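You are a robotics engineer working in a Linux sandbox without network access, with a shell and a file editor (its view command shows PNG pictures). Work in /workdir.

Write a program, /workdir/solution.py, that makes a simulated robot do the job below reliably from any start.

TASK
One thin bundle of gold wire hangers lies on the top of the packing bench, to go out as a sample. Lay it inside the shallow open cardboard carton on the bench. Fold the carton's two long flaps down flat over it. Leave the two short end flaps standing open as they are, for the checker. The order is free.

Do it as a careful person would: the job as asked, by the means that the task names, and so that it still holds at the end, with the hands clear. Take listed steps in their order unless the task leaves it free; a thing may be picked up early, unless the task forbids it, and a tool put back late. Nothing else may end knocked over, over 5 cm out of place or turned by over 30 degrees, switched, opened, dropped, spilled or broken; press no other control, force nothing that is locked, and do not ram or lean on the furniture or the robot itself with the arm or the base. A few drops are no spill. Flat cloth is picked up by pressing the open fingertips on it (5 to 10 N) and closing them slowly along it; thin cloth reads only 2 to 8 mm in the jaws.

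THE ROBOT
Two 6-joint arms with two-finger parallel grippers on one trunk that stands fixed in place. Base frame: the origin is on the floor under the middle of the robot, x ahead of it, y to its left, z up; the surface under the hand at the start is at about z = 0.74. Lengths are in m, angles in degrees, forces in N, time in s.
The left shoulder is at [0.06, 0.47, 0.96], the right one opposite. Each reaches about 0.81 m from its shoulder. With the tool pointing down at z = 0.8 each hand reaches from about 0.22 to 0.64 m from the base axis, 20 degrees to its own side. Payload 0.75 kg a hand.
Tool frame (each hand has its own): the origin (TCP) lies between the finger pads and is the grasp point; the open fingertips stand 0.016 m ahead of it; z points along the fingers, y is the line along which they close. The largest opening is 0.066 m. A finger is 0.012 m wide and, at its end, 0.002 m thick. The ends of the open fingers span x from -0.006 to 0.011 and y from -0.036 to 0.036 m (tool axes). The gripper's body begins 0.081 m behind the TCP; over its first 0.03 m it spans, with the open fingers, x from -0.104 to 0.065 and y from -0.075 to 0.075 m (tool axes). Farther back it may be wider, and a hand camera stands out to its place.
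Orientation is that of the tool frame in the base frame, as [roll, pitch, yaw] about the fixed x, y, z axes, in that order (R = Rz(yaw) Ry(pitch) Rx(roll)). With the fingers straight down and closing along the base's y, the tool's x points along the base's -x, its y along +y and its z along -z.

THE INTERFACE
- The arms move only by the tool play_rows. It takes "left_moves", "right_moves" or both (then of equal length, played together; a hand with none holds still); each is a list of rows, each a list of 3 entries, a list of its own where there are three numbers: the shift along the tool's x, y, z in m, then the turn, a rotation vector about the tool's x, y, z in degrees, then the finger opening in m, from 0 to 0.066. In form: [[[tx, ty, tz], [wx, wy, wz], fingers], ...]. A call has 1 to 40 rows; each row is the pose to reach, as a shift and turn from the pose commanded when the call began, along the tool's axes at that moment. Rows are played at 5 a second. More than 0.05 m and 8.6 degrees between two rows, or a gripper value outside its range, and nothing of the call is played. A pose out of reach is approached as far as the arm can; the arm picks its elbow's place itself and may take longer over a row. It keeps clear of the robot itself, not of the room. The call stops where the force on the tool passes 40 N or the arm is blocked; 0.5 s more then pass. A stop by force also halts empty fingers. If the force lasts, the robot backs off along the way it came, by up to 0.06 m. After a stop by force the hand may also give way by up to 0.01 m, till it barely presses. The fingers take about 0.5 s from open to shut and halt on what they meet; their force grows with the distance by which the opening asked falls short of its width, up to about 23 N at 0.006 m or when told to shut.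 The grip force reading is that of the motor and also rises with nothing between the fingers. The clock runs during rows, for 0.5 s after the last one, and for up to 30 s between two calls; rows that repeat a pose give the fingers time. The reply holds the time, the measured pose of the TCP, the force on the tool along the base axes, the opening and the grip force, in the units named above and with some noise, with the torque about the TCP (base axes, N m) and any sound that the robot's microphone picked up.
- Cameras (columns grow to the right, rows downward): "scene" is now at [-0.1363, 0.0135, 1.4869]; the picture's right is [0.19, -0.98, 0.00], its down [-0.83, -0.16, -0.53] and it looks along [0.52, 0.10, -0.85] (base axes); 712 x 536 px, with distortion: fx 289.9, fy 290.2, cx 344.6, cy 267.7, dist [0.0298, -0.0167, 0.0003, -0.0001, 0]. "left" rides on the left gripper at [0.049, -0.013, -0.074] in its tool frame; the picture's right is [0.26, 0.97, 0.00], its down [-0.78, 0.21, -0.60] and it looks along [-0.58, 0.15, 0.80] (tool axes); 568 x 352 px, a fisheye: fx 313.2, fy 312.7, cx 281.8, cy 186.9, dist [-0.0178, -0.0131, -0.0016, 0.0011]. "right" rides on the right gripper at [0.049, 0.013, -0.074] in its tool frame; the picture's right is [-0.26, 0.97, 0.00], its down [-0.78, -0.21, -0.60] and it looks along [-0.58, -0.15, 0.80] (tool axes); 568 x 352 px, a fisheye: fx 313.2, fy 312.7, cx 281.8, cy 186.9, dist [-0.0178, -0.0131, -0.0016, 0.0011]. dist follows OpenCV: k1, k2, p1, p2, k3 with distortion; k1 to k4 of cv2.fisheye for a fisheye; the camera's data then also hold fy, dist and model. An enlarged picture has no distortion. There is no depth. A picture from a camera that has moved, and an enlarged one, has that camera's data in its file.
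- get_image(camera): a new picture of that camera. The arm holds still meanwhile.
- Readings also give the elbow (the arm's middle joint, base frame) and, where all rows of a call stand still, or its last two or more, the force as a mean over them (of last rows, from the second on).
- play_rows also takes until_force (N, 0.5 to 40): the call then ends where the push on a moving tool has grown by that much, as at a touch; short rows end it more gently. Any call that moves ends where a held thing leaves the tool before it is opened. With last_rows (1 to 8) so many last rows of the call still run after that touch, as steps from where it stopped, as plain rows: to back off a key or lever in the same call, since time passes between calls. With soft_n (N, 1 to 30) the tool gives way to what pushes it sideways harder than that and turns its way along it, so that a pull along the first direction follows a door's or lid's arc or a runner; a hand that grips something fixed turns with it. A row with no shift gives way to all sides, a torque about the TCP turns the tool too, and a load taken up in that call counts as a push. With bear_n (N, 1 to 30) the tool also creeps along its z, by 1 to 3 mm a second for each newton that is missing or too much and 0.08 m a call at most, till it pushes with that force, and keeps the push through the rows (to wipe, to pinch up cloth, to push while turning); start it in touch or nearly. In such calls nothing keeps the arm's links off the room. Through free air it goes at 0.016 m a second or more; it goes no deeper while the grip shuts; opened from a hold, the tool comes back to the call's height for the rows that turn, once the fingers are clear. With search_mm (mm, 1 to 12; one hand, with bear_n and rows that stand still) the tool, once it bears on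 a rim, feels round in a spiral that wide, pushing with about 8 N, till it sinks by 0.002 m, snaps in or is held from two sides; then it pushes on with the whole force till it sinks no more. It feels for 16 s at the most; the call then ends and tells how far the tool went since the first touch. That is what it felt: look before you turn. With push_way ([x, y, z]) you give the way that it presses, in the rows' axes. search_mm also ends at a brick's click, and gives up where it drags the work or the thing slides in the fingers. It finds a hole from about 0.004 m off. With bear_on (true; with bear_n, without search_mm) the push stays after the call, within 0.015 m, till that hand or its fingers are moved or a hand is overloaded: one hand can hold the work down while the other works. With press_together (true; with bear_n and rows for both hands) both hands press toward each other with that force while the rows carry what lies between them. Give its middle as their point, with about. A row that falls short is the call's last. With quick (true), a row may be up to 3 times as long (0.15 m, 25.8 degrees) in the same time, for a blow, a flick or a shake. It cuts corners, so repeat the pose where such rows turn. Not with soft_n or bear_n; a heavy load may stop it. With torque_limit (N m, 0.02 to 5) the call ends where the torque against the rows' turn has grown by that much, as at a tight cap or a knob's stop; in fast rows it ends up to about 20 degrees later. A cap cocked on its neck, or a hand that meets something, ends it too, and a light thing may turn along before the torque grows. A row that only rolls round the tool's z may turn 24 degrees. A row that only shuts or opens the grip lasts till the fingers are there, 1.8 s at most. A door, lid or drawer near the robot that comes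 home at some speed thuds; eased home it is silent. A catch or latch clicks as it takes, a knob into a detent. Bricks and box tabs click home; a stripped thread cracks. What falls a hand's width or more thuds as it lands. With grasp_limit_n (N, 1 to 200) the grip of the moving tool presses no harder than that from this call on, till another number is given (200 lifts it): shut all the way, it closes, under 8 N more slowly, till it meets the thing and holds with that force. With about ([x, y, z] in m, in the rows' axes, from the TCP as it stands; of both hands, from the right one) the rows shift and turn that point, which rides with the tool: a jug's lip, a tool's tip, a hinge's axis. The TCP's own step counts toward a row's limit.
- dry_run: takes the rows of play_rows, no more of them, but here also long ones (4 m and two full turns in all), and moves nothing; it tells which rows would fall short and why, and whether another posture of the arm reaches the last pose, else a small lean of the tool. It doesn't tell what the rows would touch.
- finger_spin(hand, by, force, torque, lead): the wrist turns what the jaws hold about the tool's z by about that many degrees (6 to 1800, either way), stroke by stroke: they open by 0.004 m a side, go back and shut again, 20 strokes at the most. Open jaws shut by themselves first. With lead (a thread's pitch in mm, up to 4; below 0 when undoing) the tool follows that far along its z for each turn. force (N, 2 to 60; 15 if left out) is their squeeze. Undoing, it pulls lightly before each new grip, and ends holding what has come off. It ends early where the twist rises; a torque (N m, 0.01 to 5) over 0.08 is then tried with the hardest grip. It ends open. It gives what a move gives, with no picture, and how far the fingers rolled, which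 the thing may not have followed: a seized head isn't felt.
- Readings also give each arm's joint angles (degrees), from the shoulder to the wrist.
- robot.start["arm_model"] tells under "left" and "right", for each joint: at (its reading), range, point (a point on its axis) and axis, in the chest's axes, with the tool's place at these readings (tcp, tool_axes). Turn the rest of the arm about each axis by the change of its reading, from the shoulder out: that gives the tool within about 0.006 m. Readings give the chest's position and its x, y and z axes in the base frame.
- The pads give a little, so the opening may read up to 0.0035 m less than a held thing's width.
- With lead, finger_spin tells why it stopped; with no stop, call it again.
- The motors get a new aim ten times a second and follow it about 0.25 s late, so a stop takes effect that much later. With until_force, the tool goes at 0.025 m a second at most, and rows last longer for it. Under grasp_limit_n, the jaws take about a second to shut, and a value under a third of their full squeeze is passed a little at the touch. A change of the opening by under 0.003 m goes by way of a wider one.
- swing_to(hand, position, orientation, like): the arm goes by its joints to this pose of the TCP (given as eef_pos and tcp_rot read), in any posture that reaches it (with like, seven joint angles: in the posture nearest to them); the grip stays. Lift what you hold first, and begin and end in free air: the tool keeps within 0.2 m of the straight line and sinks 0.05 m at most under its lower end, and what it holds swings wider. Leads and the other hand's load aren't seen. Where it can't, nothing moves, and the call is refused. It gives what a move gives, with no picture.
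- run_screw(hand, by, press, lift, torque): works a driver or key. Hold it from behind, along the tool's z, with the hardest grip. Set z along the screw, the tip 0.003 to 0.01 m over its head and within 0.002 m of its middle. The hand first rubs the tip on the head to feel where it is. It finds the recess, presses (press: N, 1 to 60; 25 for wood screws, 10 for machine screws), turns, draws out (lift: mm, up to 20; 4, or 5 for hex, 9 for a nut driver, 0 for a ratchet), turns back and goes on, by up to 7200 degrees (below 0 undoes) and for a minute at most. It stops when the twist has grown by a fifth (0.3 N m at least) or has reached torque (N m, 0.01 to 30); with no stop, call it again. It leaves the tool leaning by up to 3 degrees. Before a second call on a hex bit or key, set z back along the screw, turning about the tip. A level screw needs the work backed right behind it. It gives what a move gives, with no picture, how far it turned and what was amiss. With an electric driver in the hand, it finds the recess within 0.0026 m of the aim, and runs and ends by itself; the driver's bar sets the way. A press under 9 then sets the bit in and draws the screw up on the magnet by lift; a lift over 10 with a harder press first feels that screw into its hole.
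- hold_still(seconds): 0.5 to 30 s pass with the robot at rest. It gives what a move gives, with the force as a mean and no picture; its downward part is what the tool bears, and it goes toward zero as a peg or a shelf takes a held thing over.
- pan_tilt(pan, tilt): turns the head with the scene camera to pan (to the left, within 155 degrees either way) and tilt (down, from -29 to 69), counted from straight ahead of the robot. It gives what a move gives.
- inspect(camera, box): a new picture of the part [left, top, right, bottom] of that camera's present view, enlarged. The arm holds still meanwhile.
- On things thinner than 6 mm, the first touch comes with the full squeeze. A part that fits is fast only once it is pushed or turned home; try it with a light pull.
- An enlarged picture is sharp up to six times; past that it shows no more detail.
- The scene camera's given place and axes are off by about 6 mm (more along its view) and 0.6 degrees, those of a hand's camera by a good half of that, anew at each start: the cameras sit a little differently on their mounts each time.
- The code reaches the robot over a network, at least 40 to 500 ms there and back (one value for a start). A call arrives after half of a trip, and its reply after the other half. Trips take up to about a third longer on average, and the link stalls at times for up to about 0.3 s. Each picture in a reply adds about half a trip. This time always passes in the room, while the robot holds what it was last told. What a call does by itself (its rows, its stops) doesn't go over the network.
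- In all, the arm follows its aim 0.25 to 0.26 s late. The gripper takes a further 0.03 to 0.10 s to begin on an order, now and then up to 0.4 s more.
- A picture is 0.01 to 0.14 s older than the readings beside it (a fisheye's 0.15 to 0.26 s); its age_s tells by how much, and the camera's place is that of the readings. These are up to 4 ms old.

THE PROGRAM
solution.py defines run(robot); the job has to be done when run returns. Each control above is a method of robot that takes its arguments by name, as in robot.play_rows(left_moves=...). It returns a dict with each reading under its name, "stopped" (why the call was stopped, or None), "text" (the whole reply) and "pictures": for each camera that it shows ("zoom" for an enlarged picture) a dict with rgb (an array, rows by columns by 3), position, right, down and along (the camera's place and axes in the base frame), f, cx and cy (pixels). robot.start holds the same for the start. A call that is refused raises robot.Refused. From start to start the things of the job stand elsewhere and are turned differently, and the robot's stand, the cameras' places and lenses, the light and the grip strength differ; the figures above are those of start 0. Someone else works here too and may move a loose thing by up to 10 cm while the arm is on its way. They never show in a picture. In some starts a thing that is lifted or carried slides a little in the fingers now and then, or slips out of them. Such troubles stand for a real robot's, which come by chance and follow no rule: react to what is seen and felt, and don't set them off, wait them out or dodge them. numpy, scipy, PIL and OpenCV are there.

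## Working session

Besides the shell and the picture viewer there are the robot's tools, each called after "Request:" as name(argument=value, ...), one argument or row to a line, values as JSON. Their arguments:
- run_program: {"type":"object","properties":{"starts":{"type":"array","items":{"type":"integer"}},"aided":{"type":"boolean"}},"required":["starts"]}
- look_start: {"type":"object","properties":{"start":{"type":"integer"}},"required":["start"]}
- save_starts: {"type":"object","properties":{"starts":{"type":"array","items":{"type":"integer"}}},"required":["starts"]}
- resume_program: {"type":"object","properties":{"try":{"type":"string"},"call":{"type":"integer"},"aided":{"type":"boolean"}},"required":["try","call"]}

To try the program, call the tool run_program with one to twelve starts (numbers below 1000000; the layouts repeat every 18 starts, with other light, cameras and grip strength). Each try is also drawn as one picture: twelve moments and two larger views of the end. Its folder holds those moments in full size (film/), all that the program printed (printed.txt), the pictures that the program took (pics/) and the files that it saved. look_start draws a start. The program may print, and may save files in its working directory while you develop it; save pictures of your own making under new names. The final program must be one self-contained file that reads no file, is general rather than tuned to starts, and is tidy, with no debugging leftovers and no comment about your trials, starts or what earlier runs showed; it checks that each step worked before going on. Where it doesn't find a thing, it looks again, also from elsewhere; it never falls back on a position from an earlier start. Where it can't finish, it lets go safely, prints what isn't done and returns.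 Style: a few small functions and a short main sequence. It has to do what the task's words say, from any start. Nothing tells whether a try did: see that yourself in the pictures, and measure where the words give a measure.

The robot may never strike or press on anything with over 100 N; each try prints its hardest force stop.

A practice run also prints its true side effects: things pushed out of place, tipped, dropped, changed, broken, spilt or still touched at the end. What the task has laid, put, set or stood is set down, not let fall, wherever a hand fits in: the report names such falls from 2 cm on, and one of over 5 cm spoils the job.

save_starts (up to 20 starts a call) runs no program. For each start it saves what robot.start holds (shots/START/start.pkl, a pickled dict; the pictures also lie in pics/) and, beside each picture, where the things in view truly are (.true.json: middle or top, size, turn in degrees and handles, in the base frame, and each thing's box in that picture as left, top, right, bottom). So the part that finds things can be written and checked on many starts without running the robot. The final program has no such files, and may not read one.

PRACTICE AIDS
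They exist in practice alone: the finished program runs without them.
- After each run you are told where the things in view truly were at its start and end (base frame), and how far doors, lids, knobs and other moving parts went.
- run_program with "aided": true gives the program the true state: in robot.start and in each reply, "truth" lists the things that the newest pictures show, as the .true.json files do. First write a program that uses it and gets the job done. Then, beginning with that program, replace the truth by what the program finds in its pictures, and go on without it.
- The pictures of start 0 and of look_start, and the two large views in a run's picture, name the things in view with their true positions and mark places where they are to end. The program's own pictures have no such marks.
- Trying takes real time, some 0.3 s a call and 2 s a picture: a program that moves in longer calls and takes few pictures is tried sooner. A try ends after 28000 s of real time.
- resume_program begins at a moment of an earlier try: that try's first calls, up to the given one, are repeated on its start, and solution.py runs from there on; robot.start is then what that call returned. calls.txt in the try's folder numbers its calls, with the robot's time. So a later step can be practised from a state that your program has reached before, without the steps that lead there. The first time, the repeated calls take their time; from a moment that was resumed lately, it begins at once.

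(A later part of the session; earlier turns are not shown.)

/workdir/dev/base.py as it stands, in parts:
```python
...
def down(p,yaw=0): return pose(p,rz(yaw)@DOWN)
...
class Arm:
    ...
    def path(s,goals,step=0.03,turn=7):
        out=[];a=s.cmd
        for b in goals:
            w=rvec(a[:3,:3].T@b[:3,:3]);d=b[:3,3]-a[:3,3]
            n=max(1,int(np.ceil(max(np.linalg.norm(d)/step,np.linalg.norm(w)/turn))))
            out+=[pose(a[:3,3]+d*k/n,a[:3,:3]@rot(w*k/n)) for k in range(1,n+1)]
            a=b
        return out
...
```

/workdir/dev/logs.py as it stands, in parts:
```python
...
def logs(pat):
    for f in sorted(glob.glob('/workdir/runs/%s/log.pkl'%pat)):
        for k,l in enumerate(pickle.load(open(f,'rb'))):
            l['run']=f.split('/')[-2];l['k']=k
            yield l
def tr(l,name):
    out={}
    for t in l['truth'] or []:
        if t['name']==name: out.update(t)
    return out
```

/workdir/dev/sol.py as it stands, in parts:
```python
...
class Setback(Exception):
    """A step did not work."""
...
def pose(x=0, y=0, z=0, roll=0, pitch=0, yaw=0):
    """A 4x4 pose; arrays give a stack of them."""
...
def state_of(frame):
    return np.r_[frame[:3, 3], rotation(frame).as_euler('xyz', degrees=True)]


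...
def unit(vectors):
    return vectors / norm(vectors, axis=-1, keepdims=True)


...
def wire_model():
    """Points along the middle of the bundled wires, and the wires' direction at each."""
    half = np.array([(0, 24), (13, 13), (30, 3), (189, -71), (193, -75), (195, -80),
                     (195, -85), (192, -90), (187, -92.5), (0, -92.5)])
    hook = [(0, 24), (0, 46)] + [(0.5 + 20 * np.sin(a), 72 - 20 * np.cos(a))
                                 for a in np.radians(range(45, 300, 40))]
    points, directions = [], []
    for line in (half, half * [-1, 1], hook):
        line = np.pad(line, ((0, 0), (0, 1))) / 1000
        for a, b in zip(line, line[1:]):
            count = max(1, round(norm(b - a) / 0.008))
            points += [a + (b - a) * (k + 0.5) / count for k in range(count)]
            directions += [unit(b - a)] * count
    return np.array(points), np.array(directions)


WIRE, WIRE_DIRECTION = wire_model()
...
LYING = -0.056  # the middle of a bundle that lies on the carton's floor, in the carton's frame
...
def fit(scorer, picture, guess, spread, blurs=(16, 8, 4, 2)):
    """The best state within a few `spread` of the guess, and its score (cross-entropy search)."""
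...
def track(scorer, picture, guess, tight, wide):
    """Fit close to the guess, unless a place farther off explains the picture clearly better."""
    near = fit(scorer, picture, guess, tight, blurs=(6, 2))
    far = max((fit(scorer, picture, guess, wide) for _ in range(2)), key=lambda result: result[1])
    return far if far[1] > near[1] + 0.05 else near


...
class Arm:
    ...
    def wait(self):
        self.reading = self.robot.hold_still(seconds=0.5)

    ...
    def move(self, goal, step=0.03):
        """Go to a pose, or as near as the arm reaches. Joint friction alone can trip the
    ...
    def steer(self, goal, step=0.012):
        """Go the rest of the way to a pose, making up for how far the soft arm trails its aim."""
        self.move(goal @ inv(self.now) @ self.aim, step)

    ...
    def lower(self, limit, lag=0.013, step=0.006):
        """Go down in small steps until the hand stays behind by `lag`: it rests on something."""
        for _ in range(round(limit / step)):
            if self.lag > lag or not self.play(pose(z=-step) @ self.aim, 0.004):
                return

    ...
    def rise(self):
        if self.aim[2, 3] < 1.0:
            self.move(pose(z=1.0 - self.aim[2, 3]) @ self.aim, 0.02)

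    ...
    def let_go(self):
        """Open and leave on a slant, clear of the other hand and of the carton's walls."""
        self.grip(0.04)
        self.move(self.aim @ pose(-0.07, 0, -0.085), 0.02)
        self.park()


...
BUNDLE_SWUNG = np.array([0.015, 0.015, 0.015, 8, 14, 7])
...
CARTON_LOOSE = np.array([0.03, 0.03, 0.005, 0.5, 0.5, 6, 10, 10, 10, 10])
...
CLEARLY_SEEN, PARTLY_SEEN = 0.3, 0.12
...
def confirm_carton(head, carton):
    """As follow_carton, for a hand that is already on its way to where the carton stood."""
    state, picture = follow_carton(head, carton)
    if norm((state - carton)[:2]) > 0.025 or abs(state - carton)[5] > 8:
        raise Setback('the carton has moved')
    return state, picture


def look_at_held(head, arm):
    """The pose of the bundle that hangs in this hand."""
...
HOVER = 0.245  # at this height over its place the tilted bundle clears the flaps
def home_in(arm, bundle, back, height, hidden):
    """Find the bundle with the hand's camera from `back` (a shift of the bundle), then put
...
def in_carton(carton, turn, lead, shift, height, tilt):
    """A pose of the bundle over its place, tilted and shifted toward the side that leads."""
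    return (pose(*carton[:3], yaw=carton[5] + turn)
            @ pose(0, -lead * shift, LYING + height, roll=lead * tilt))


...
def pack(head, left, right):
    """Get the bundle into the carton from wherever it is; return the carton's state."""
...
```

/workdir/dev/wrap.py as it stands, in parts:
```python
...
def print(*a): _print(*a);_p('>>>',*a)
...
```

```bash
cd /workdir && cat -n dev/sol.py | sed -n 340,700p
```

```text
   340	        self.grip(0.04)
   341	        self.move(self.aim @ pose(-0.07, 0, -0.085), 0.02)
   342	        self.park()
   343	
   344	
   345	# ---------------------------------------------------------------- finding the things
   346	
   347	HEAD_VIEWS = [(10, 54), (35, 54), (-15, 54), (10, 42)]
   348	BUNDLE_ON_BENCH = np.array([0, 0, BENCH + 0.014, 0, 0, 0])
   349	CARTON_ON_BENCH = np.array([0, 0, BENCH + HINGE_HEIGHT, 0, 0, 0, -20, -20, -30, -30])
   350	# How far off a guess may be, for each number of the state.
   351	BUNDLE_TIGHT = np.array([0.005, 0.005, 0.003, 1.5, 1.5, 1.5])
   352	BUNDLE_LOOSE = np.array([0.015, 0.015, 0.008, 3, 3, 5])
   353	BUNDLE_SWUNG = np.array([0.015, 0.015, 0.015, 8, 14, 7])
   354	CARTON_TIGHT = np.array([0.006, 0.006, 0.002, 0.2, 0.2, 1.5, 3, 3, 2, 2])
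   355	CARTON_LOOSE = np.array([0.03, 0.03, 0.005, 0.5, 0.5, 6, 10, 10, 10, 10])
   356	SAG = pose(roll=7)  # the bundle's bar hangs down in the fingers
   357	# The least score of a thing in plain view, and of one that is partly hidden.
   358	CLEARLY_SEEN, PARTLY_SEEN = 0.3, 0.12
   359	
   360	
   361	def find(head, name, scorer, lying, spread, half):
   362	    """Search the bench for a thing, turning the head elsewhere as long as it is not seen."""
   363	    for view in HEAD_VIEWS:
   364	        state = search(scorer, head.look(*view), lying, spread)
   365	        state, score = fit(scorer, head.zoom(state, half), state, spread, blurs=(8, 4, 2))
   366	        if score > CLEARLY_SEEN:
   367	            return state
   368	    raise Setback('the %s was not found' % name)
   369	
   370	
   371	def find_carton(head, lying=CARTON_ON_BENCH):
   372	    return find(head, 'carton', carton_score, lying, CARTON_LOOSE, 0.3)
   373	
   374	
   375	def find_bundle(head):
   376	    return pose(*find(head, 'bundle', bundle_score, BUNDLE_ON_BENCH, BUNDLE_LOOSE, 0.24))
   377	
   378	
   379	def follow_carton(head, carton):
   380	    """The carton's present state, and a close picture of it."""
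   381	    picture = head.zoom(carton[:3] + [0, 0, 0.04], 0.3)
   382	    state, score = track(carton_score, picture, carton, CARTON_TIGHT, CARTON_LOOSE)
   383	    if score < CLEARLY_SEEN:
   384	        state = find_carton(head, carton)
   385	        picture = head.zoom(state, 0.3)
   386	    return state, picture
   387	
   388	
   389	def confirm_carton(head, carton):
   390	    """As follow_carton, for a hand that is already on its way to where the carton stood."""
   391	    state, picture = follow_carton(head, carton)
   392	    if norm((state - carton)[:2]) > 0.025 or abs(state - carton)[5] > 8:
   393	        raise Setback('the carton has moved')
   394	    return state, picture
   395	
   396	
   397	def look_at_held(head, arm):
   398	    """The pose of the bundle that hangs in this hand."""
   399	    arm.wait()
   400	    guess = state_of(arm.now @ inv(arm.grasp) @ SAG)
   401	    state, score = track(bundle_score, head.zoom(guess, 0.24), guess, BUNDLE_LOOSE, BUNDLE_SWUNG)
   402	    if score < PARTLY_SEEN or not arm.holding:
   403	        raise Setback('the bundle is not seen in the %s hand' % arm.side)
   404	    return pose(*state)
   405	
   406	
   407	def is_laid(head, carton):
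   408	    """Does the whole bundle lie inside the carton, well below its rim?"""
   409	    carton, picture = follow_carton(head, carton)
   410	    frame = pose(*carton[:6])
   411	    flat, propped = 0, 0
   412	    for turn, spread in itertools.product((0, 180), (BUNDLE_TIGHT, BUNDLE_LOOSE, BUNDLE_SWUNG)):
   413	        state, score = fit(bundle_score, picture, state_of(frame @ pose(z=LYING, yaw=turn)), spread)
   414	        heights = place(state_of(inv(frame) @ pose(*state)), WIRE)[:, 2]
   415	        if heights.min() < -HINGE_HEIGHT:
   416	            continue
   417	        if heights.max() < -0.02:
   418	            flat = max(flat, score)
   419	        else:
   420	            propped = max(propped, score)
   421	    return flat > max(PARTLY_SEEN, propped - 0.05)
   422	
   423	
   424	# ---------------------------------------------------------------- the steps
   425	
   426	HANDOVER = pose(0.31, 0.01, 1.02, -9, -4, -105)  # of the bundle, where both hands reach it
   427	HOVER = 0.245  # at this height over its place the tilted bundle clears the flaps
   428	
   429	
   430	def home_in(arm, bundle, back, height, hidden):
   431	    """Find the bundle with the hand's camera from `back` (a shift of the bundle), then put
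   432	    the open fingers round its shoulder, `height` over the wires' middle. Where the other
   433	    hand hides much of it, the picture may change its turn only a little."""
   434	    turn, least = (1.5, 0.2) if hidden else (3, 0.45)
   435	    for _ in range(3):
   436	        state, score = fit(bundle_score, arm.picture(), state_of(bundle), [0.012] * 3 + [turn] * 3)
   437	        if score < least:
   438	            raise Setback('the bundle is not in front of the %s hand' % arm.side)
   439	        bundle = pose(*state)
   440	        above = bundle @ pose(*back) @ arm.grasp
   441	        if norm((above - arm.now)[:3, 3]) < 0.008:
   442	            break
   443	        arm.steer(above)
   444	    arm.steer(bundle @ pose(*np.multiply(back, 0.45)) @ arm.grasp)
   445	    goal = bundle @ pose(z=height) @ arm.grasp
   446	    for _ in range(3):
   447	        arm.steer(goal)
   448	        if norm((goal - arm.now)[:3, 3]) < 0.003:
   449	            break
   450	
   451	
   452	def clasp(arm):
   453	    arm.grip(SHUT)
   454	    if not arm.holding:
   455	        raise Setback('the %s hand closed on nothing' % arm.side)
   456	
   457	
   458	def set_down(arm):
   459	    """Take the bundle to the hand's depot, lower it until it rests, and let go."""
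   460	    arm.rise()
   461	    arm.move(pose(z=0.22) @ arm.depot, 0.02)
   462	    arm.move(pose(z=0.04) @ arm.depot, 0.012)
   463	    arm.lower(0.09)
   464	    arm.let_go()
   465	
   466	
   467	def pick_up(head, arms):
   468	    """Lift the bundle by one shoulder. The grip goes right down to the bench,
   469	    since the bundle's weight pries a shallow one open."""
   470	    bundle = find_bundle(head)
   471	    arm = min(arms, key=lambda arm: arm.stretch(bundle @ arm.grasp))
   472	    if arm.stretch(bundle @ arm.grasp) > FULL_REACH:
   473	        raise Setback('the bundle is out of reach')
   474	    arm.move(pose(z=0.2) @ bundle @ arm.grasp)
   475	    arm.opening = 0.055
   476	    arm.move(pose(z=0.057) @ bundle @ arm.grasp, 0.02)
   477	    home_in(arm, bundle, (0, 0, 0.057), 0.009, hidden=False)
   478	    arm.touch_down()
   479	    clasp(arm)
   480	    arm.depot = arm.aim
   481	    arm.move(pose(z=0.05) @ arm.aim, 0.012)
   482	    arm.move(pose(z=0.2) @ arm.aim, 0.02)
   483	    if look_at_held(head, arm)[2, 2] < np.cos(np.radians(25)):
   484	        set_down(arm)
   485	        raise Setback('the bundle hung askew')
   486	
   487	
   488	def hand_over(head, giver, taker):
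   489	    """Pass the bundle on; the taker grips its other shoulder."""
   490	    giver.move(HANDOVER @ giver.grasp, 0.02)
   491	    bundle = look_at_held(head, giver)
   492	    back = (0.033, -0.015, 0.055)
   493	    taker.move(bundle @ pose(0.1, -0.012, 0.096) @ taker.grasp)
   494	    taker.move(bundle @ pose(*back) @ taker.grasp, 0.02)
   495	    home_in(taker, bundle, back, -0.003, hidden=True)
   496	    clasp(taker)
   497	    giver.let_go()
   498	
   499	
   500	def in_carton(carton, turn, lead, shift, height, tilt):
   501	    """A pose of the bundle over its place, tilted and shifted toward the side that leads."""
   502	    return (pose(*carton[:3], yaw=carton[5] + turn)
   503	            @ pose(0, -lead * shift, LYING + height, roll=lead * tilt))
   504	
   505	
   506	def easiest_way_in(arm, carton):
   507	    """The bundle's turn in the carton, and whether its bar (+1) or its hook (-1) goes in first."""
   508	    def effort(way):
   509	        high, low = in_carton(carton, *way, 0, HOVER, 15), in_carton(carton, *way, 0, 0, 5)
   510	        twisted = rotation(inv(HANDOVER) @ low).magnitude() > np.radians(135)
   511	        stretch = max(arm.stretch(bundle @ inv(SAG) @ arm.grasp) for bundle in (high, low))
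   512	        return stretch + 0.015 * (way[1] < 0) + twisted
   513	    return min(itertools.product((0, 180), (1, -1)), key=effort)
   514	
   515	
   516	def lay_in(head, arm, carton, way):
   517	    """Lower the bundle one side first, slide that side to its wall, then let the other side down."""
   518	    hold = inv(look_at_held(head, arm)) @ arm.now
   519	    arm.move(in_carton(carton, *way, -0.006, HOVER, 15) @ hold, 0.02)
   520	    for height in (0.19, 0.14, 0.10, 0.07):
   521	        arm.wait()
   522	        carton, picture = confirm_carton(head, carton)
   523	        guess = state_of(arm.now @ inv(hold))
   524	        state, score = track(bundle_score, picture, guess, BUNDLE_TIGHT, BUNDLE_SWUNG)
   525	        if score > PARTLY_SEEN:
   526	            hold = inv(pose(*state)) @ arm.now
   527	        arm.steer(in_carton(carton, *way, -0.006, height, 15) @ hold)
   528	    for height, tilt in ((0.06, 15), (0.04, 12), (0.022, 5)):
   529	        arm.steer(in_carton(carton, *way, 0.008, height, tilt) @ hold, 0.007)
   530	    arm.lower(0.054)
   531	    if (arm.now @ inv(hold))[2, 3] > carton[2] + LYING + 0.03:
   532	        raise Setback('the bundle is caught on the rim')
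   533	    arm.let_go()
   534	
   535	
   536	def pack(head, left, right):
   537	    """Get the bundle into the carton from wherever it is; return the carton's state."""
   538	    carton = find_carton(head)
   539	    way = easiest_way_in(right, carton)
   540	    right.depot = in_carton(carton, *way, 0, 0, 0) @ right.grasp
   541	    if not (left.holding or right.holding):
   542	        if is_laid(head, carton):
   543	            return carton
   544	        pick_up(head, (left, right))
   545	    if left.holding:
   546	        hand_over(head, left, right)
   547	    lay_in(head, right, carton, way)
   548	    if not is_laid(head, carton):
   549	        raise Setback('the bundle does not lie on the floor of the carton')
   550	    return carton
   551	
   552	
   553	def crowding(point):
   554	    """How far a point lies in the front right of the bench, where the stacked boxes stand."""
   555	    return max(0, min(point[0] - 0.28, -0.18 - point[1]))
   556	
   557	
   558	def fingertip(arm, point, heading):
   559	    """The pose that puts the shut fingertips at a point. The hand leans toward its shoulder
   560	    as much as the reach needs, and fully where the point is close to the stacked boxes."""
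   561	    toward = unit((arm.shoulder - point) * [1, 1, 0])
   562	    for lean in range(30):
   563	        frame = pose(*point)
   564	        frame[:3, :3] = Rotation.from_rotvec(lean * np.cross((0, 0, 1), toward), degrees=True).as_matrix()
   565	        frame = frame @ pose(z=0.016, roll=180, yaw=heading)
   566	        if arm.stretch(frame) < EASY_REACH and (point[0] < 0.36 or point[1] > -0.3):
   567	            break
   568	    return frame
   569	
   570	
   571	def easiest_way_over(arms, carton, y):
   572	    """The arm that best reaches a point beside the carton at this y, and that point's x."""
   573	    def effort(choice):
   574	        arm, x = choice
   575	        point = place(carton, np.array([[x, y, 0]]))[0]
   576	        return max(0.45, norm(point - arm.shoulder)) + 0.25 * abs(x) + 3 * crowding(point)
   577	    return min(itertools.product(arms, np.linspace(-0.17, 0.17, 11)), key=effort)
   578	
   579	
   580	def sweep(arms, carton, flap, allowance):
   581	    """An arm and its poses: down outside the flap, up and over with it, and down on it."""
   582	    side = FLAPS[flap][0][1]
   583	    edge_on = side * np.sin(np.radians(carton[5])) > 0.4  # to the head, which hides its splay
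   584	    splay = np.radians(allowance + max(30 if edge_on else 10, -carton[6 + flap]))
   585	    outside = HINGE_Y + FLAP_LENGTH * np.sin(splay) + 0.04
   586	    low = max(0.02, FLAP_LENGTH * np.cos(splay) - 0.03)
   587	    arm, x = easiest_way_over(arms, carton, side * outside)
   588	    heading = carton[5] + 90 * np.sign(pose(*carton[:6])[:3, 1] @ (arm.shoulder - carton[:3]))
   589	    path = np.array([(x, outside, 0.2), (x, outside, 0.125), (x, outside, low), (0.9 * x, 0.12, 0.063),
   590	                     (0.75 * x, 0.07, 0.06), (0.6 * x, 0.045, 0.04), (0.5 * x, 0.04, 0.012)])
   591	    return arm, [fingertip(arm, point, heading) for point in place(carton, path * [1, side, 1])]
   592	
   593	
   594	def fold(head, arms, carton, flap, allowances):
   595	    """Sweep one long flap over with a shut hand and press it flat; return the carton's state.
   596	    Each new attempt allows for a flap that is splayed wider than it looks."""
   597	    carton = follow_carton(head, carton)[0]
   598	    arm, (above, *frames) = sweep(arms, carton, flap, next(allowances))
   599	    arm.grip(SHUT)
   600	    arm.move(above)
   601	    confirm_carton(head, carton)
   602	    for frame in frames:
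   603	        arm.move(frame, 0.015)
   604	    arm.lower(0.048)
   605	    arm.park()
   606	    carton[6 + flap] = 90
   607	    carton, picture = follow_carton(head, carton)
   608	    if not lies_flat(picture, carton, FLAPS[flap][0][1]):
   609	        raise Setback('a long flap does not lie flat')
   610	    return carton
   611	
   612	
   613	def far_flap_first(carton):
   614	    """The numbers of the two long flaps, the one farther from the robot first."""
   615	    return (0, 1) if np.sin(np.radians(carton[5])) < 0 else (1, 0)
   616	
   617	
   618	def retreat(arm):
   619	    """Clear the work: a loaded hand rises and keeps hold, an empty one goes to its rest."""
   620	    arm.wait()
   621	    if arm.holding:
   622	        arm.rise()
   623	    elif norm((arm.aim - arm.rest)[:3, 3]) > 0.03:
   624	        arm.let_go()
   625	
   626	
   627	def persist(arms, tries, step, *arguments):
   628	    """Do a step, and begin it anew after a setback."""
   629	    for left_over in reversed(range(tries)):
   630	        try:
   631	            return step(*arguments)
   632	        except Setback as setback:
   633	            print('Setback:', setback)
   634	            for arm in arms[::-1]:
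   635	                retreat(arm)
   636	            if not left_over:
   637	                raise
   638	
   639	
   640	def give_up(arms):
   641	    for arm in arms:
   642	        if arm.holding:
   643	            with contextlib.suppress(Setback):
   644	                set_down(arm)
   645	
   646	
   647	def run(robot):
   648	    head = Head(robot)
   649	    left = Arm(robot, 'left', shoulder=(0.06, 0.47, 0.96), rest=pose(0.3, 0.45, 1.08, 180, 0, 180),
   650	               grasp=pose(-0.026, 0.005, 0, 180, -25, 25))
   651	    right = Arm(robot, 'right', shoulder=(0.06, -0.47, 0.96), rest=pose(0.2, -0.33, 1.12, 180, 0, 180),
   652	                grasp=pose(0.03, 0.003, 0, 180, 34, -25))
   653	    left.other, right.other = right, left
   654	    arms = (left, right)
   655	    missing = 'the bundle is not in the carton and the long flaps are not folded'
   656	    try:
   657	        right.park()
   658	        left.park()
   659	        carton = persist(arms, 5, pack, head, left, right)
   660	        missing = 'the long flaps do not both lie flat'
   661	        for flap in far_flap_first(carton):
   662	            carton = persist(arms, 4, fold, head, arms, carton, flap, itertools.count(10, 15))
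   663	        print('Done: the bundle lies in the carton under the two folded long flaps.')
   664	    except (Setback, robot.Refused) as reason:
   665	        print('Not done: %s (%s).' % (missing, reason))
   666	        give_up(arms)
```

```bash
cd /workdir && cat dev/wrap.py; echo ------; cat dev/h1.py; echo ------; cat dev/h2.py; echo -----; cat dev/logs.py; echo -----; cat dev/sum.sh; cat dev/show.sh; ls runs | tail -30
```

```text
# ================================================================ DEV LOGGING
import pickle as _pk, sys as _sys, traceback as _tb
np.set_printoptions(suppress=True, linewidth=250)
_F=open('dev.txt','w',buffering=1)
def _p(*a): _F.write(' '.join(map(str,a))+'\n')
_print=print
def print(*a): _print(*a);_p('>>>',*a)
_LOG=[];_FITS=[];_ST={}
def _tr(truth,name):
    out={}
    for t in truth or []:
        if t['name']==name: out.update(t)
    return out
def _tag():
    f=_sys._getframe(2);names=[]
    while f is not None:
        if f.f_code.co_name in('find','look_at_held','home_in','clasp','touch_down','let_go','pick_up','hand_over','lay_in','is_laid','fold','retreat','park','lower','grip','set_down','pack'): names.append(f.f_code.co_name)
        f=f.f_back
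    return '/'.join(n for n in names[::-1] if n!='pack')
def _brief(truth):
    b=_tr(truth,'thin hanger bundle');c=_tr(truth,'sample carton')
    return 'B %s %s tilt %s z%s C %s %s fl %s'%(b.get('centre'),b.get('yaw'),b.get('tilt'),b.get('foot_top_z'),(c.get('centre') or c.get('top') or [0])[:2],c.get('yaw'),[_tr(truth,'sample carton %s flap'%n).get('now') for n in('back','front','right','left')])
class _Proxy:
    def __init__(s,robot): s._r=robot;s.start=robot.start;s.Refused=robot.Refused;s.n=0
    def __getattr__(s,name):
        def call(**kw):
            r=getattr(s._r,name)(**kw);s.n+=1;tag=_tag()
            if 'left_eef_pos' in r: _ST['r']=r
            for k,p in (r.get('pictures') or {}).items():
                p['_k']=len(_LOG)
                _LOG.append(dict(tag=tag,cam=k,pic=p,truth=r.get('truth'),n=s.n,L=pose(*_ST['r']['left_eef_pos'],*_ST['r']['left_tcp_rot']),R=pose(*_ST['r']['right_eef_pos'],*_ST['r']['right_tcp_rot']),fits=[]))
                if r.get('truth'): _p('  #%d pic %s %s %s'%(s.n,k,tag,_brief(r['truth'])))
            _ST['n']=s.n;_ST['tag']=tag
            return r
        return call
_play=Arm.play
def _play2(s,goal,*a,**k):
    st=_play(s,goal,*a,**k);r=s.reading;g=lambda n:r[s.side+'_'+n]
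    _p('#%d t%.0f %s %s at %s err %s %s F %s w %s/%s q %s %s'%(_ST['n'],r['clock'],_ST['tag'],s.side[0],g('eef_pos'),((s.now-goal)[:3,3]*1000).round().astype(int),rotation(s.now@inv(goal)).as_rotvec(degrees=True).round(1),np.round(g('contact_force')).astype(int),g('grip_width'),g('finger_force'),np.delete(np.round(g('joint angles')),2).astype(int),'' if st else 'STOP '+(r['stopped'] or 'short '+' '.join(l for l in r['text'].split('\n') if 'out of reach' in l)[50:])[:75]),('| '+_brief(r['truth'])) if r.get('truth') and('lay_in' in _ST['tag'] or 'fold' in _ST['tag'] or 'grip' in _ST['tag']) else '')
    return st
Arm.play=_play2
_fit=fit;_track=track;_depth=[0]
def _note(kind,scorer,pic,guess,res):
    if pic is not None and '_k' in pic: _LOG[pic['_k']]['fits'].append((kind,scorer.__name__,guess,res))
    if pic['rgb'].shape[0]!=536: _p('    %s %s score %.2f state %s d %s'%(kind,scorer.__name__[:6],res[1],res[0].round(3),((res[0]-guess)[:6]*[1000,1000,1000,1,1,1]).round(1)))
def fit(scorer,pic,guess,*a,**k):
    res=_fit(scorer,pic,guess,*a,**k)
    if not _depth[0]: _note('fit',scorer,pic,guess,res)
    return res
def track(scorer,pic,guess,*a,**k):
    _depth[0]+=1;res=_track(scorer,pic,guess,*a,**k);_depth[0]-=1
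    _note('track',scorer,pic,guess,res)
    return res
_run=run
def run(robot):
    _ST['r']=robot.start
    try: _run(_Proxy(robot))
    finally: _pk.dump(_LOG,open('log.pkl','wb'))
------
import sys;sys.path.insert(0,'dev')
from sol import *
from logs import *
np.set_printoptions(suppress=True,linewidth=200)
rows={}
for l in logs('0[12][1-7]_*'):
    if l['tag']!='lay_in' or len(l['fits'])<2 or not l['truth']: continue
    b=tr(l,'thin hanger bundle');c=tr(l,'sample carton')
    if 'centre' not in b or not(c.get('centre') or c.get('top')): continue
    C=np.r_[(c.get('centre') or c.get('top'))[:2],0.817];B=np.array(b['centre'])
    cs,csc=l['fits'][0][3];bs,bsc=l['fits'][-1][3];cam=np.array(l['pic']['position'])
    ray=unit(C-cam);e=(bs[:3]-B)-(cs[:3]-C);F=pose(*bs[:3],yaw=bs[5])[:3,:3]
    rows.setdefault(l['run'],[]).append(np.r_[(cs[:3]-C)@ray*1e3,(bs[:3]-B)@ray*1e3,e@F*1e3,norm(e-ray*(e@ray))*1e3,((bs[5]-b['yaw']-cs[5]+c['yaw']+90)%180-90),csc*100,bsc*100])
print('carton-depth bundle-depth | rel err in bundle axes x y z | off-ray | yaw | scores')
for r,v in rows.items(): print(r,*[x.round().astype(int) for x in v[1:4]])
A=np.array([x for v in rows.values() for x in v[:4]]);print(A.mean(0).round(1),A.std(0).round(1),(A[:,1]-A[:,0]).mean(),(A[:,1]-A[:,0]).std())
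------
import sys;sys.path.insert(0,'dev')
import sol
from sol import *
from logs import *
from scipy.optimize import minimize
import pickle
np.set_printoptions(suppress=True,linewidth=200)
D=[];seen={}
for l in logs('0[12][1-7]_*'):
    if l['cam']!='zoom' or not l['fits'] or not l['truth']: continue
    if l['tag'] not in('lay_in','lay_in/look_at_held','hand_over/look_at_held','pick_up/look_at_held','pick_up/find'): continue
    b=tr(l,'thin hanger bundle');s,sc=l['fits'][-1][3];key=(l['run'].split('_')[1],l['tag'])
    if 'centre' not in b or sc<0.52 or key in seen: continue
    seen[key]=1;p=l['pic']
    D.append(dict(tag=l['tag'],run=l['run'],s=s,B=np.array(b['centre']),pic={k:v for k,v in p.items() if k!='rgb'},gold=cv2.GaussianBlur(gold_and_card(p)[0],(0,0),1.5)))
print(len(D))
# mean gold in the bundle's own plane, seen from above, and profiles across the wire
acc=[]
for k,(P,T) in enumerate(zip(WIRE,WIRE_DIRECTION)):
    n=np.cross((0,0,1),T);off=np.linspace(-.03,.03,121);cs=[]
    for d in D:
        pr=sample(d['gold'],project(d['pic'],place(d['s'],P+np.outer(off,n)))[None])[0]
        if pr[60]>0.6 and pr[:8].max()<.2 and pr[-8:].max()<.2: cs.append(((pr*off).sum()/pr.sum(),pr.sum()*.0005))
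    if cs and k%2==0: print((P[:2]*1000).round(),n[:2].round(1),len(cs),(np.median(cs,0)*1000).round(1))
for t in set(d['tag'] for d in D):
    e=[(d['s'][:3]-d['B'])@unit(d['B']-d['pic']['position'])*1000 for d in D if d['tag']==t];print(t,len(e),np.mean(e).round(1),np.std(e).round(1))
pickle.dump(D,open('dev/D.pkl','wb'))
-----
import pickle,glob,re
def logs(pat):
    for f in sorted(glob.glob('/workdir/runs/%s/log.pkl'%pat)):
        for k,l in enumerate(pickle.load(open(f,'rb'))):
            l['run']=f.split('/')[-2];l['k']=k
            yield l
def tr(l,name):
    out={}
    for t in l['truth'] or []:
        if t['name']==name: out.update(t)
    return out
-----
#!/bin/bash
# one short summary for each try of a run
for d in /workdir/runs/$1_start*; do r=$(basename $d); echo "== $r"
/workdir/dev/show.sh $r 'STOP|>>>' 200
python3 - $d/dev.txt <<'P'
import re,sys
L=open(sys.argv[1]).read().split('\n')
def w(tag,side):
    return [re.search(r' w (\S+)',l).group(1) for l in L if re.match(r'#\d+ t\d+ %s %s at'%(tag,side),l)]
sc=[];tag=''
for l in L:
    m=re.match(r'\s+#\d+ pic \w+ (\S+)',l)
    if m: tag=m.group(1).split('/')[-1];sc.append(' '+tag[:6]+':')
    m=re.search(r'(carton|bundle) score (\S+)',l)
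    if m: sc.append(m.group(1)[0]+m.group(2).replace('0.','.'))
print('  wl',w('hand_over','l')[:1],'wr',w('lay_in','r')[:1],'minelbow',min([int(re.search(r'q \[ *\S+ +\S+ +(\S+)',l).group(1)) for l in L if re.match(r'#\d+ t\d+ lay_in\S* r at',l)] or [0]),'maxF',max(round(sum(int(x)**2 for x in re.search(r'F \[([^]]*)',l).group(1).split())**.5) for l in L if re.match(r'#\d+ t',l)))
print('  '+''.join(sc))
P
done
#!/bin/bash
# show.sh run pattern
grep -E "$2" /workdir/runs/$1/dev.txt | sed -E 's/ z\[[^]]*\]//; s/, (None|-30.0|-30.1|-29.9), (None|-30.0|-30.1|-29.9)\]/]/; s/stopped in (row [0-9]+) \([a-z ]*\): the /\1 /; s/force on the tool passed its l[a-z 0-9(]*/force/; s/  +/ /g; s/\[ /[/g' | cut -c1-${3:-230}
012_start48
013_start37
013_start47
013_start48
014_start37
014_start47
015_start0
016_start37
016_start45
016_start47
016_start52
017_start54
017_start56
017_start57
017_start60
017_start61
017_start62
017_start67
017_start68
017_start69
017_start71
018_start56
019_start56
020_start56
021_start23
021_start46
021_start56
021_start61
021_start68
021_start69
```

```bash
cd /workdir && cp dev/sol.py dev/sol_v3.py && cat > dev/h3.py <<'E'
import sys;sys.path.insert(0,'dev')
import sol
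from sol import *
import pickle
np.set_printoptions(suppress=True,linewidth=200)
from logs import *
D=[];seen={}
for l in logs('0[12][1-7]_*'):
    if l['cam']!='zoom' or not l['fits'] or not l['truth']: continue
    if l['tag'] not in('lay_in','lay_in/look_at_held','hand_over/look_at_held','pick_up/find'): continue
    b=tr(l,'thin hanger bundle');s,sc=l['fits'][-1][3];key=(l['run'].split('_')[1],l['tag'])
    if 'centre' not in b or sc<0.4 or key in seen or l['fits'][-1][1]!='bundle_score': continue
    seen[key]=1;D.append((l['tag'],l['run'],s,np.array(b['centre']),l['pic']))
W0=WIRE.copy()
for k in (1,1.012,1.02):
    sol.WIRE=W0*k;E={}
    for tag,run,s,B,p in D:
        st,sc=fit(bundle_score,p,s,np.array([.008,.008,.008,3,3,2]),blurs=(4,2))
        ray=unit(B-p['position']);e=st[:3]-B
        E.setdefault(tag,[]).append([e@ray*1e3,norm(e-ray*(e@ray))*1e3,sc*100])
    for t,v in E.items(): print(k,t,len(v),np.mean(v,0).round(1),np.std(v,0).round(1))
E
time python3 dev/h3.py; dev/show.sh 021_start61 'lay_in|track' 210 | sed -n 1,45p
```

```text
1 hand_over/look_at_held 21 [-11.    6.5  61.1] [5.7 4.1 4.9]
1 lay_in/look_at_held 21 [-8.1  6.5 58.5] [6.6 3.9 4.8]
1 lay_in 21 [-8.4  7.3 60.2] [6.1 4.4 7.5]
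1 pick_up/find 17 [-4.8  7.5 67.1] [5.3 5.1 4.9]
1.012 hand_over/look_at_held 21 [-5.8  6.6 60.8] [5.6 4.2 4.9]
1.012 lay_in/look_at_held 21 [-2.5  6.6 58.2] [6.5 3.9 4.7]
1.012 lay_in 21 [-3.6  7.3 59.9] [5.9 4.5 7.5]
1.012 pick_up/find 17 [-1.   7.5 66.7] [5.3 5.1 5. ]
1.02 hand_over/look_at_held 21 [-2.4  6.7 60.6] [5.6 4.2 5. ]
1.02 lay_in/look_at_held 21 [ 1.   6.6 58.1] [6.4 4.  4.7]
1.02 lay_in 21 [-0.6  7.4 59.6] [6.1 4.6 7.5]
1.02 pick_up/find 17 [ 1.9  7.6 66.1] [5.3 5.1 5. ]
 track carton score 0.78 state [0.506 -0.072 0.809 0.534 0.078 109.572 -23.295 -7.237 -30.361 -32.682] d [-0.2 0.4 0. 0.1 0. -0.1]
 track bundle score 0.66 state [0.424 0.459 0.986 8.006 -0.97 -88.718] d [-2.4 1.7 -2.3 1.7 -0.7 4.7]
 track bundle score 0.62 state [0.307 0.02 1.013 -1.318 -4.717 -101.689] d [-2.2 3.5 -0.2 0.6 -1.8 4. ]
 #48 pic zoom lay_in/look_at_held B [0.305, 0.013, 0.983] -99.0 tilt 21 C [0.5, -0.078] -71.0 fl [-10.0, -20.0]
 track bundle score 0.51 state [0.308 0.016 0.979 0.856 -17.14 -96.403] d [9. 23.4 -19.4 -3.6 -12.9 6.1]
#49 t108 lay_in r at [0.5221, -0.1301, 0.9893] err [-3 -2 -11] [-1.7 0. 1. ] F [-20 -7 -4] w 0.0083/28.5 q [24 26 80 51 53 -83] | B [0.51, -0.079, 0.98] -73.0 tilt 14 C [0.5, -0.078] -71.0 fl [-10.0, -20.0]
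 #51 pic zoom lay_in B [0.51, -0.079, 0.98] -73.0 tilt 14 C [0.5, -0.078] -71.0 fl [-10.0, -20.0]
 track carton score 0.64 state [0.506 -0.072 0.809 0.48 0.126 109.682 -23.537 -7.374 -30.189 -32.285] d [-0.4 0.4 0.4 0. 0.1 0. ]
 track bundle score 0.63 state [0.504 -0.073 0.984 11.918 -3.517 -70.095] d [-4.7 -0.2 -1.4 -2.5 -2. -0.9]
#52 t119 lay_in r at [0.5308, -0.1269, 0.9527] err [-1 -1 -4] [-1.3 -0.7 1.6] F [2 1 0] w 0.0083/28.3 q [23 30 85 63 48 -98] | B [0.516, -0.076, 0.945] -72.0 tilt 16 C [0.5, -0.078] -71.0 fl [-10.0, -20.0]
 #54 pic zoom lay_in B [0.516, -0.076, 0.94] -71.0 tilt 17 C [0.5, -0.078] -71.0 fl [-10.0, -20.0]
 track carton score 0.66 state [0.506 -0.072 0.809 0.545 0.149 109.669 -23.736 -7.432 -30.268 -31.777] d [0.3 0. -0.3 0.1 0. -0. ]
 track bundle score 0.65 state [0.506 -0.07 0.948 13.916 -3.72 -68.809] d [-6.6 0.7 -1.3 -1.8 -4. 1.3]
#55 t129 lay_in r at [0.5336, -0.1273, 0.8937] err [-3 0 -4] [-1.1 -0.9 1.7] F [3 2 0] w 0.0098/27.6 q [22 36 89 77 46 -114] | B [0.518, -0.075, 0.875] -72.0 tilt 21 C [0.5, -0.078] -71.0 fl [-11.8, -20.0]
 #57 pic zoom lay_in B [0.518, -0.076, 0.875] -72.0 tilt 20 C [0.5, -0.078] -71.0 fl [-12.2, -20.0]
 track carton score 0.68 state [0.506 -0.072 0.809 0.594 0.161 109.59 -23.864 -9.238 -30.123 -32.399] d [-0. 0.2 0.1 0. 0. -0.1]
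 track bundle score 0.52 state [0.504 -0.072 0.892 11.305 -4.705 -64.934] d [-5.7 -2.8 -2.5 -3.8 -4.8 5.2]
#58 t139 lay_in r at [0.5367, -0.1288, 0.852] err [-3 0 -2] [-1.2 -1. 1.2] F [2 0 0] w 0.0093/28.3 q [22 40 94 99 44 -134] | B [0.524, -0.074, 0.838] -78.0 tilt 19 C [0.5, -0.078] -71.0 fl [-30.1, -20.0]
 #60 pic zoom lay_in B [0.524, -0.074, 0.837] -78.0 tilt 19 C [0.5, -0.078] -71.0 fl [-31.0, -20.0]
 track carton score 0.72 state [0.505 -0.071 0.81 0.546 0.086 109.607 -23.538 -22.905 -29.525 -32.746] d [-0.9 0.8 1. -0. -0.1 0. ]
 track bundle score 0.43 state [0.508 -0.069 0.853 13.102 -1.736 -71.695] d [-4.6 1.8 -1.8 -2.1 -1.6 -0.9]
#61 t149 lay_in r at [0.5372, -0.1267, 0.8223] err [-7 1 -2] [-1.2 -0.8 0.8] F [-15 -6 4] w 0.0092/27.9 q [22 46 93 104 47 -141] | B [0.523, -0.072, 0.811] -77.0 tilt 19 C [0.5, -0.078] -71.0 fl [-66.2, -20.2]
#62 t150 lay_in r at [0.5363, -0.129, 0.8193] err [2 5 7] [-0.2 -1. 0.7] F [6 5 4] w 0.0092/28.2 q [21 46 94 106 49 -143] | B [0.522, -0.074, 0.809] -77.0 tilt 19 C [0.5, -0.079] -71.0 fl [-66.2, -24.7]
#63 t152 lay_in r at [0.5355, -0.1319, 0.8099] err [10 6 26] [2.3 -1.2 -0.8] F [-1 0 19] w 0.0104/28.3 q [21 47 94 106 49 -142] | B [0.519, -0.078, 0.803] -75.0 tilt 20 C [0.5, -0.079] -71.0 fl [-67.2, -56.3]
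#64 t154 lay_in r at [0.5344, -0.1314, 0.7991] err [20 10 52] [4. -4.5 -0.8] F [-10 -6 31] w 0.0121/28.2 q [21 48 91 98 47 -133] | B [0.516, -0.079, 0.798] -74.0 tilt 23 C [0.499, -0.079] -71.0 fl [-68.6, -56.3
 #73 pic zoom lay_in/look_at_held B [0.503, -0.092, 0.966] -73.0 tilt 11 C [0.481, -0.089] -71.0 fl [-68.5, -56.2]
 track bundle score 0.58 state [0.496 -0.086 0.971 6.074 -5.654 -70.136] d [-12.5 33.2 -11.9 -5.7 -28.3 9.4]
#74 t182 lay_in r at [0.5124, -0.1436, 0.967] err [3 -2 -30] [-2.2 1.8 0. ] F [22 9 -13] w 0.0079/27.8 q [20 25 95 80 50 -106] | B [0.497, -0.09, 0.965] -73.0 tilt 14 C [0.481, -0.089] -71.0 fl [-68.5, -56.2]
 #76 pic zoom lay_in B [0.497, -0.09, 0.966] -73.0 tilt 14 C [0.481, -0.089] -71.0 fl [-68.5, -56.2]
 track carton score 0.54 state [0.483 -0.084 0.813 -0.688 0.055 -70.643 -11.528 -9.252 -28.328 -29.651] d [0.4 -0.4 -0.5 -0. -0. 0.1]
 track bundle score 0.62 state [0.489 -0.083 0.971 11.707 -2.086 -71.354] d [-3.2 0.5 -0.9 -0.9 -0.7 -0.5]
#77 t191 lay_in r at [0.51, -0.1434, 0.9696] err [2 -3 -2] [-1.1 -1.1 0. ] F [2 2 -2] w 0.008/28.2 q [20 25 99 89 51 -119] | B [0.492, -0.09, 0.97] -72.0 tilt 19 C [0.481, -0.089] -71.0 fl [-68.5, -56.2]
 #79 pic zoom lay_in B [0.492, -0.09, 0.969] -72.0 tilt 19 C [0.481, -0.089] -71.0 fl [-68.5, -56.2]
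 track carton score 0.53 state [0.483 -0.084 0.813 -0.713 0.063 -70.699 -11.635 -9.169 -28.344 -29.776] d [0.4 0.1 -0.5 -0. 0. -0.1]
 track bundle score 0.64 state [0.484 -0.083 0.973 17.584 -0.461 -70.906] d [-0.9 1.3 -0.8 -0.6 -0.5 -0.4]
#80 t202 lay_in r at [0.5115, -0.1421, 0.8893] err [-2 -2 -5] [-1. -0.3 -0.4] F [-11 -2 -2] w 0.008/27.5 q [20 35 99 96 52 -128] | B [0.492, -0.088, 0.89] -72.0 tilt 16 C [0.481, -0.089] -71.0 fl [-68.5, -56.2]
 #82 pic zoom lay_in B [0.493, -0.088, 0.89] -72.0 tilt 16 C [0.481, -0.089] -71.0 fl [-68.5, -56.2]
 track carton score 0.56 state [0.484 -0.084 0.812 -0.767 0.038 -70.682 -12.218 -8.458 -28.431 -29.76 ] d [0.4 0. -0.7 -0.1 -0. 0. ]
 track bundle score 0.66 state [0.485 -0.081 0.895 14.084 -0.392 -71.359] d [-1.3 -0.3 0.3 -0.1 -0.7 -0.3]
#83 t210 lay_in r at [0.5153, -0.1415, 0.8492] err [-3 -2 -6] [-1.4 0.1 0. ] F [-15 -4 0] w 0.008/28.1 q [19 41 97 98 53 -134] | B [0.494, -0.088, 0.85] -71.0 tilt 16 C [0.481, -0.089] -71.0 fl [-68.5, -56.2]
 #85 pic zoom lay_in B [0.495, -0.088, 0.85] -71.0 tilt 16 C [0.481, -0.089] -71.0 fl [-68.5, -56.2]
 track carton score 0.56 state [0.484 -0.084 0.812 -0.807 -0.003 -70.735 -12.331 -8.057 -29.389 -29.747] d [0.3 0.1 -0.5 -0. -0. -0.1]
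 track bundle score 0.66 state [0.488 -0.081 0.856 14.697 -0.686 -70.621] d [-0.1 0.2 0.5 -0. -0.6 -0.2]
#86 t219 lay_in r at [0.5159, -0.142, 0.8173] err [-5 -1 -6] [-1.4 -0.2 -0. ] F [-15 -5 2] w 0.008/28.1 q [19 46 96 102 54 -139] | B [0.494, -0.088, 0.819] -71.0 tilt 17 C [0.481, -0.089] -71.0 fl [-68.5, -56.2
#87 t220 lay_in r at [0.5105, -0.1442, 0.8134] err [2 1 -1] [-0.9 -0.9 -0.2] F [4 2 -1] w 0.008/28.1 q [19 46 98 104 55 -142] | B [0.488, -0.091, 0.815] -71.0 tilt 17 C [0.481, -0.089] -71.0 fl [-68.5, -56.2]
real	1m12.079s
user	1m13.224s
sys	0m3.383s
```

```bash
cd /workdir && cat > dev/h4.py <<'E'
import sys;sys.path.insert(0,'dev')
import sol
from sol import *
np.set_printoptions(suppress=True,linewidth=200)
from logs import *
n=0
for l in logs('021_start61'):
    if l['cam']!='zoom' or not l['fits'] or l['fits'][0][1]!='carton_score' or l['tag']!='find': continue
    g=l['fits'][0][2].copy();fl=[tr(l,'sample carton %s flap'%n).get('now') for n in('back','front')]
    c=tr(l,'sample carton');print(l['n'],fl,(c.get('centre') or c.get('top')),c['yaw'],'guess',g[6:].round())
    g[6:8]=-20
    for s in (10,25):
        sp=CARTON_LOOSE.copy();sp[6:8]=s
        for _ in range(2):
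            st,sc=fit(carton_score,l['pic'],g,sp,blurs=(8,4,2));print('   ',s,st[:3].round(3),st[5:].round(),round(sc,2))
    n+=1
    if n==3: break
for run in ('021_start56','021_start69','021_start68','021_start46','021_start23'):
  for l in logs(run):
    if l['cam']!='zoom' or not l['fits'] or l['fits'][0][1]!='carton_score' or l['tag']!='find': continue
    g=l['fits'][0][2].copy();g[6:8]=-20
    for s in (10,25):
        sp=CARTON_LOOSE.copy();sp[6:8]=s
        print(run,s,*[(st[5:].round(),round(sc,2)) for st,sc in (fit(carton_score,l['pic'],g,sp,blurs=(8,4,2)) for _ in range(2))])
    break
E
time python3 dev/h4.py | sed 's/np.float64//g; s/array//g'
```

```text
5 [-10.0, -20.0] [0.5, -0.078, 0.748] -71.0 guess [-23.  -5. -31. -38.]
    10 [ 0.507 -0.072  0.809] [109. -24.  -8. -30. -33.] 0.79
    10 [ 0.507 -0.072  0.809] [110. -24.  -8. -30. -33.] 0.79
    25 [ 0.507 -0.072  0.808] [109. -11.  -8. -30. -33.] 0.77
    25 [ 0.506 -0.072  0.809] [110.  -9.  -7. -30. -33.] 0.76
71 [-68.5, -56.2] [0.481, -0.089, 0.777] -71.0 guess [-16. -12. -29. -29.]
    10 [ 0.483 -0.084  0.814] [-71. -11. -11. -28. -30.] 0.54
    10 [ 0.483 -0.084  0.813] [-71. -12. -13. -28. -30.] 0.54
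    25 [ 0.483 -0.084  0.813] [-71. -12. -14. -28. -30.] 0.53
    25 [ 0.483 -0.084  0.813] [-71. -12.  -1. -29. -29.] 0.54
95 [-68.4, -49.8] [0.465, -0.099, 0.777] -70.0 guess [-17. -13. -29. -32.]
    10 [ 0.47  -0.092  0.81 ] [110. -12. -14. -30. -31.] 0.59
    10 [ 0.47  -0.093  0.81 ] [110. -12. -13. -30. -31.] 0.59
    25 [ 0.469 -0.091  0.811] [110. -49. -13. -29. -33.] 0.62
    25 [ 0.469 -0.092  0.811] [110. -31. -13. -29. -30.] 0.58
021_start56 10 (([106., -15., -18., -30., -33.]), (0.81)) (([106., -15., -18., -31., -34.]), (0.81))
021_start56 25 (([106.,  -3., -18., -30., -33.]), (0.81)) (([106.,  -6., -18., -30., -34.]), (0.82))
021_start69 10 (([113., -23.,  -8., -30., -34.]), (0.74)) (([113., -23.,  -8., -30., -34.]), (0.74))
021_start69 25 (([113., -22.,  -8., -30., -33.]), (0.73)) (([113., -14.,  -8., -30., -33.]), (0.73))
021_start68 10 (([ 85., -15.,  -7., -31., -31.]), (0.83)) (([ 85., -16.,  -7., -31., -31.]), (0.83))
021_start68 25 (([ 85.,  -9.,  -7., -31., -31.]), (0.83)) (([ 85.,  -7.,  -7., -31., -31.]), (0.83))
021_start46 10 (([-162.,  -18.,  -12.,  -30.,  -37.]), (0.68)) (([-162.,  -18.,  -13.,  -30.,  -38.]), (0.69))
021_start46 25 (([-162.,  -17.,   -6.,  -30.,  -40.]), (0.66)) (([-162.,  -18.,   -7.,  -30.,  -39.]), (0.67))
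021_start23 10 (([174., -10., -21., -27., -40.]), (0.62)) (([174., -10., -21., -25., -40.]), (0.62))
021_start23 25 (([174., -10., -21., -30., -41.]), (0.62)) (([174., -10., -21., -27., -41.]), (0.62))
real	0m35.926s
user	0m35.120s
sys	0m0.768s
```

```bash
cd /workdir && python3 - <<'E'
s=open('dev/sol.py').read()
def rep(a,b):
    global s
    assert s.count(a)==1,(s.count(a),a)
    s=s.replace(a,b)
rep('''    """Points along the middle of the bundled wires, and the wires' direction at each."""''',
'''    """Points along the middle of the bundled wires, and the wires' direction at each.
    The outline is in mm; blur between the converging wires makes it look 2 % larger."""''')
rep("line = np.pad(line, ((0, 0), (0, 1))) / 1000","line = np.pad(line, ((0, 0), (0, 1))) * 0.00102")
rep("home_in(taker, bundle, back, -0.003, hidden=True)","home_in(taker, bundle, back, -0.001, hidden=True)")
rep("home_in(arm, bundle, (0, 0, 0.057), 0.009, hidden=False)","home_in(arm, bundle, (0, 0, 0.057), 0.01, hidden=False)")
rep("grasp=pose(0.03, 0.003, 0, 180, 34, -25)","grasp=pose(0.027, 0.0045, 0, 180, 33, -25)")
rep("BUNDLE_LOOSE = ","BUNDLE_HELD = np.array([0.005, 0.005, 0.005, 4, 8, 1.5])\nBUNDLE_LOOSE = ")
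a=s.index("def lay_in(");b=s.index("def pack(")
s=s[:a]+'''def descend(head, arm, carton, way, shift):
    """Bring the tilted bundle down between the flaps, watching both it and the carton.
    Return the carton's state and the hand's pose in the bundle's frame."""
    hold = inv(look_at_held(head, arm)) @ arm.now
    arm.move(in_carton(carton, *way, shift, HOVER, 15) @ hold, 0.02)
    for height in (0.19, 0.14, 0.10, 0.07):
        arm.wait()
        carton, picture = confirm_carton(head, carton)
        guess = state_of(arm.now @ inv(hold))
        state, score = track(bundle_score, picture, guess, BUNDLE_HELD, BUNDLE_SWUNG)
        if score > PARTLY_SEEN:
            hold = inv(pose(*state)) @ arm.now
        arm.steer(in_carton(carton, *way, shift, height, 15) @ hold)
    return carton, hold


def lay_in(head, arm, carton, way):
    """Lower the bundle one side first, slide that side to its wall, then let the other side down.
    If it catches on the rim, come out the same way and try a little to either side."""
    for shift in (-0.002, 0.008, -0.012):
        carton, hold = descend(head, arm, carton, way, shift)
        entry = arm.aim
        for height, tilt in ((0.06, 15), (0.04, 12), (0.022, 5)):
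            arm.steer(in_carton(carton, *way, shift + 0.012, height, tilt) @ hold, 0.007)
        arm.lower(0.054)
        if (arm.now @ inv(hold))[2, 3] < carton[2] + LYING + 0.03:
            return arm.let_go()
        arm.move(entry, 0.012)
        arm.rise()
    raise Setback('the bundle catches on the rim')


'''+s[b:]
open('dev/sol.py','w').write(s)
E
cat dev/sol.py dev/wrap.py > solution.py && python3 -c "import solution" && rm -f dev.txt
```

```text
(no output)
```

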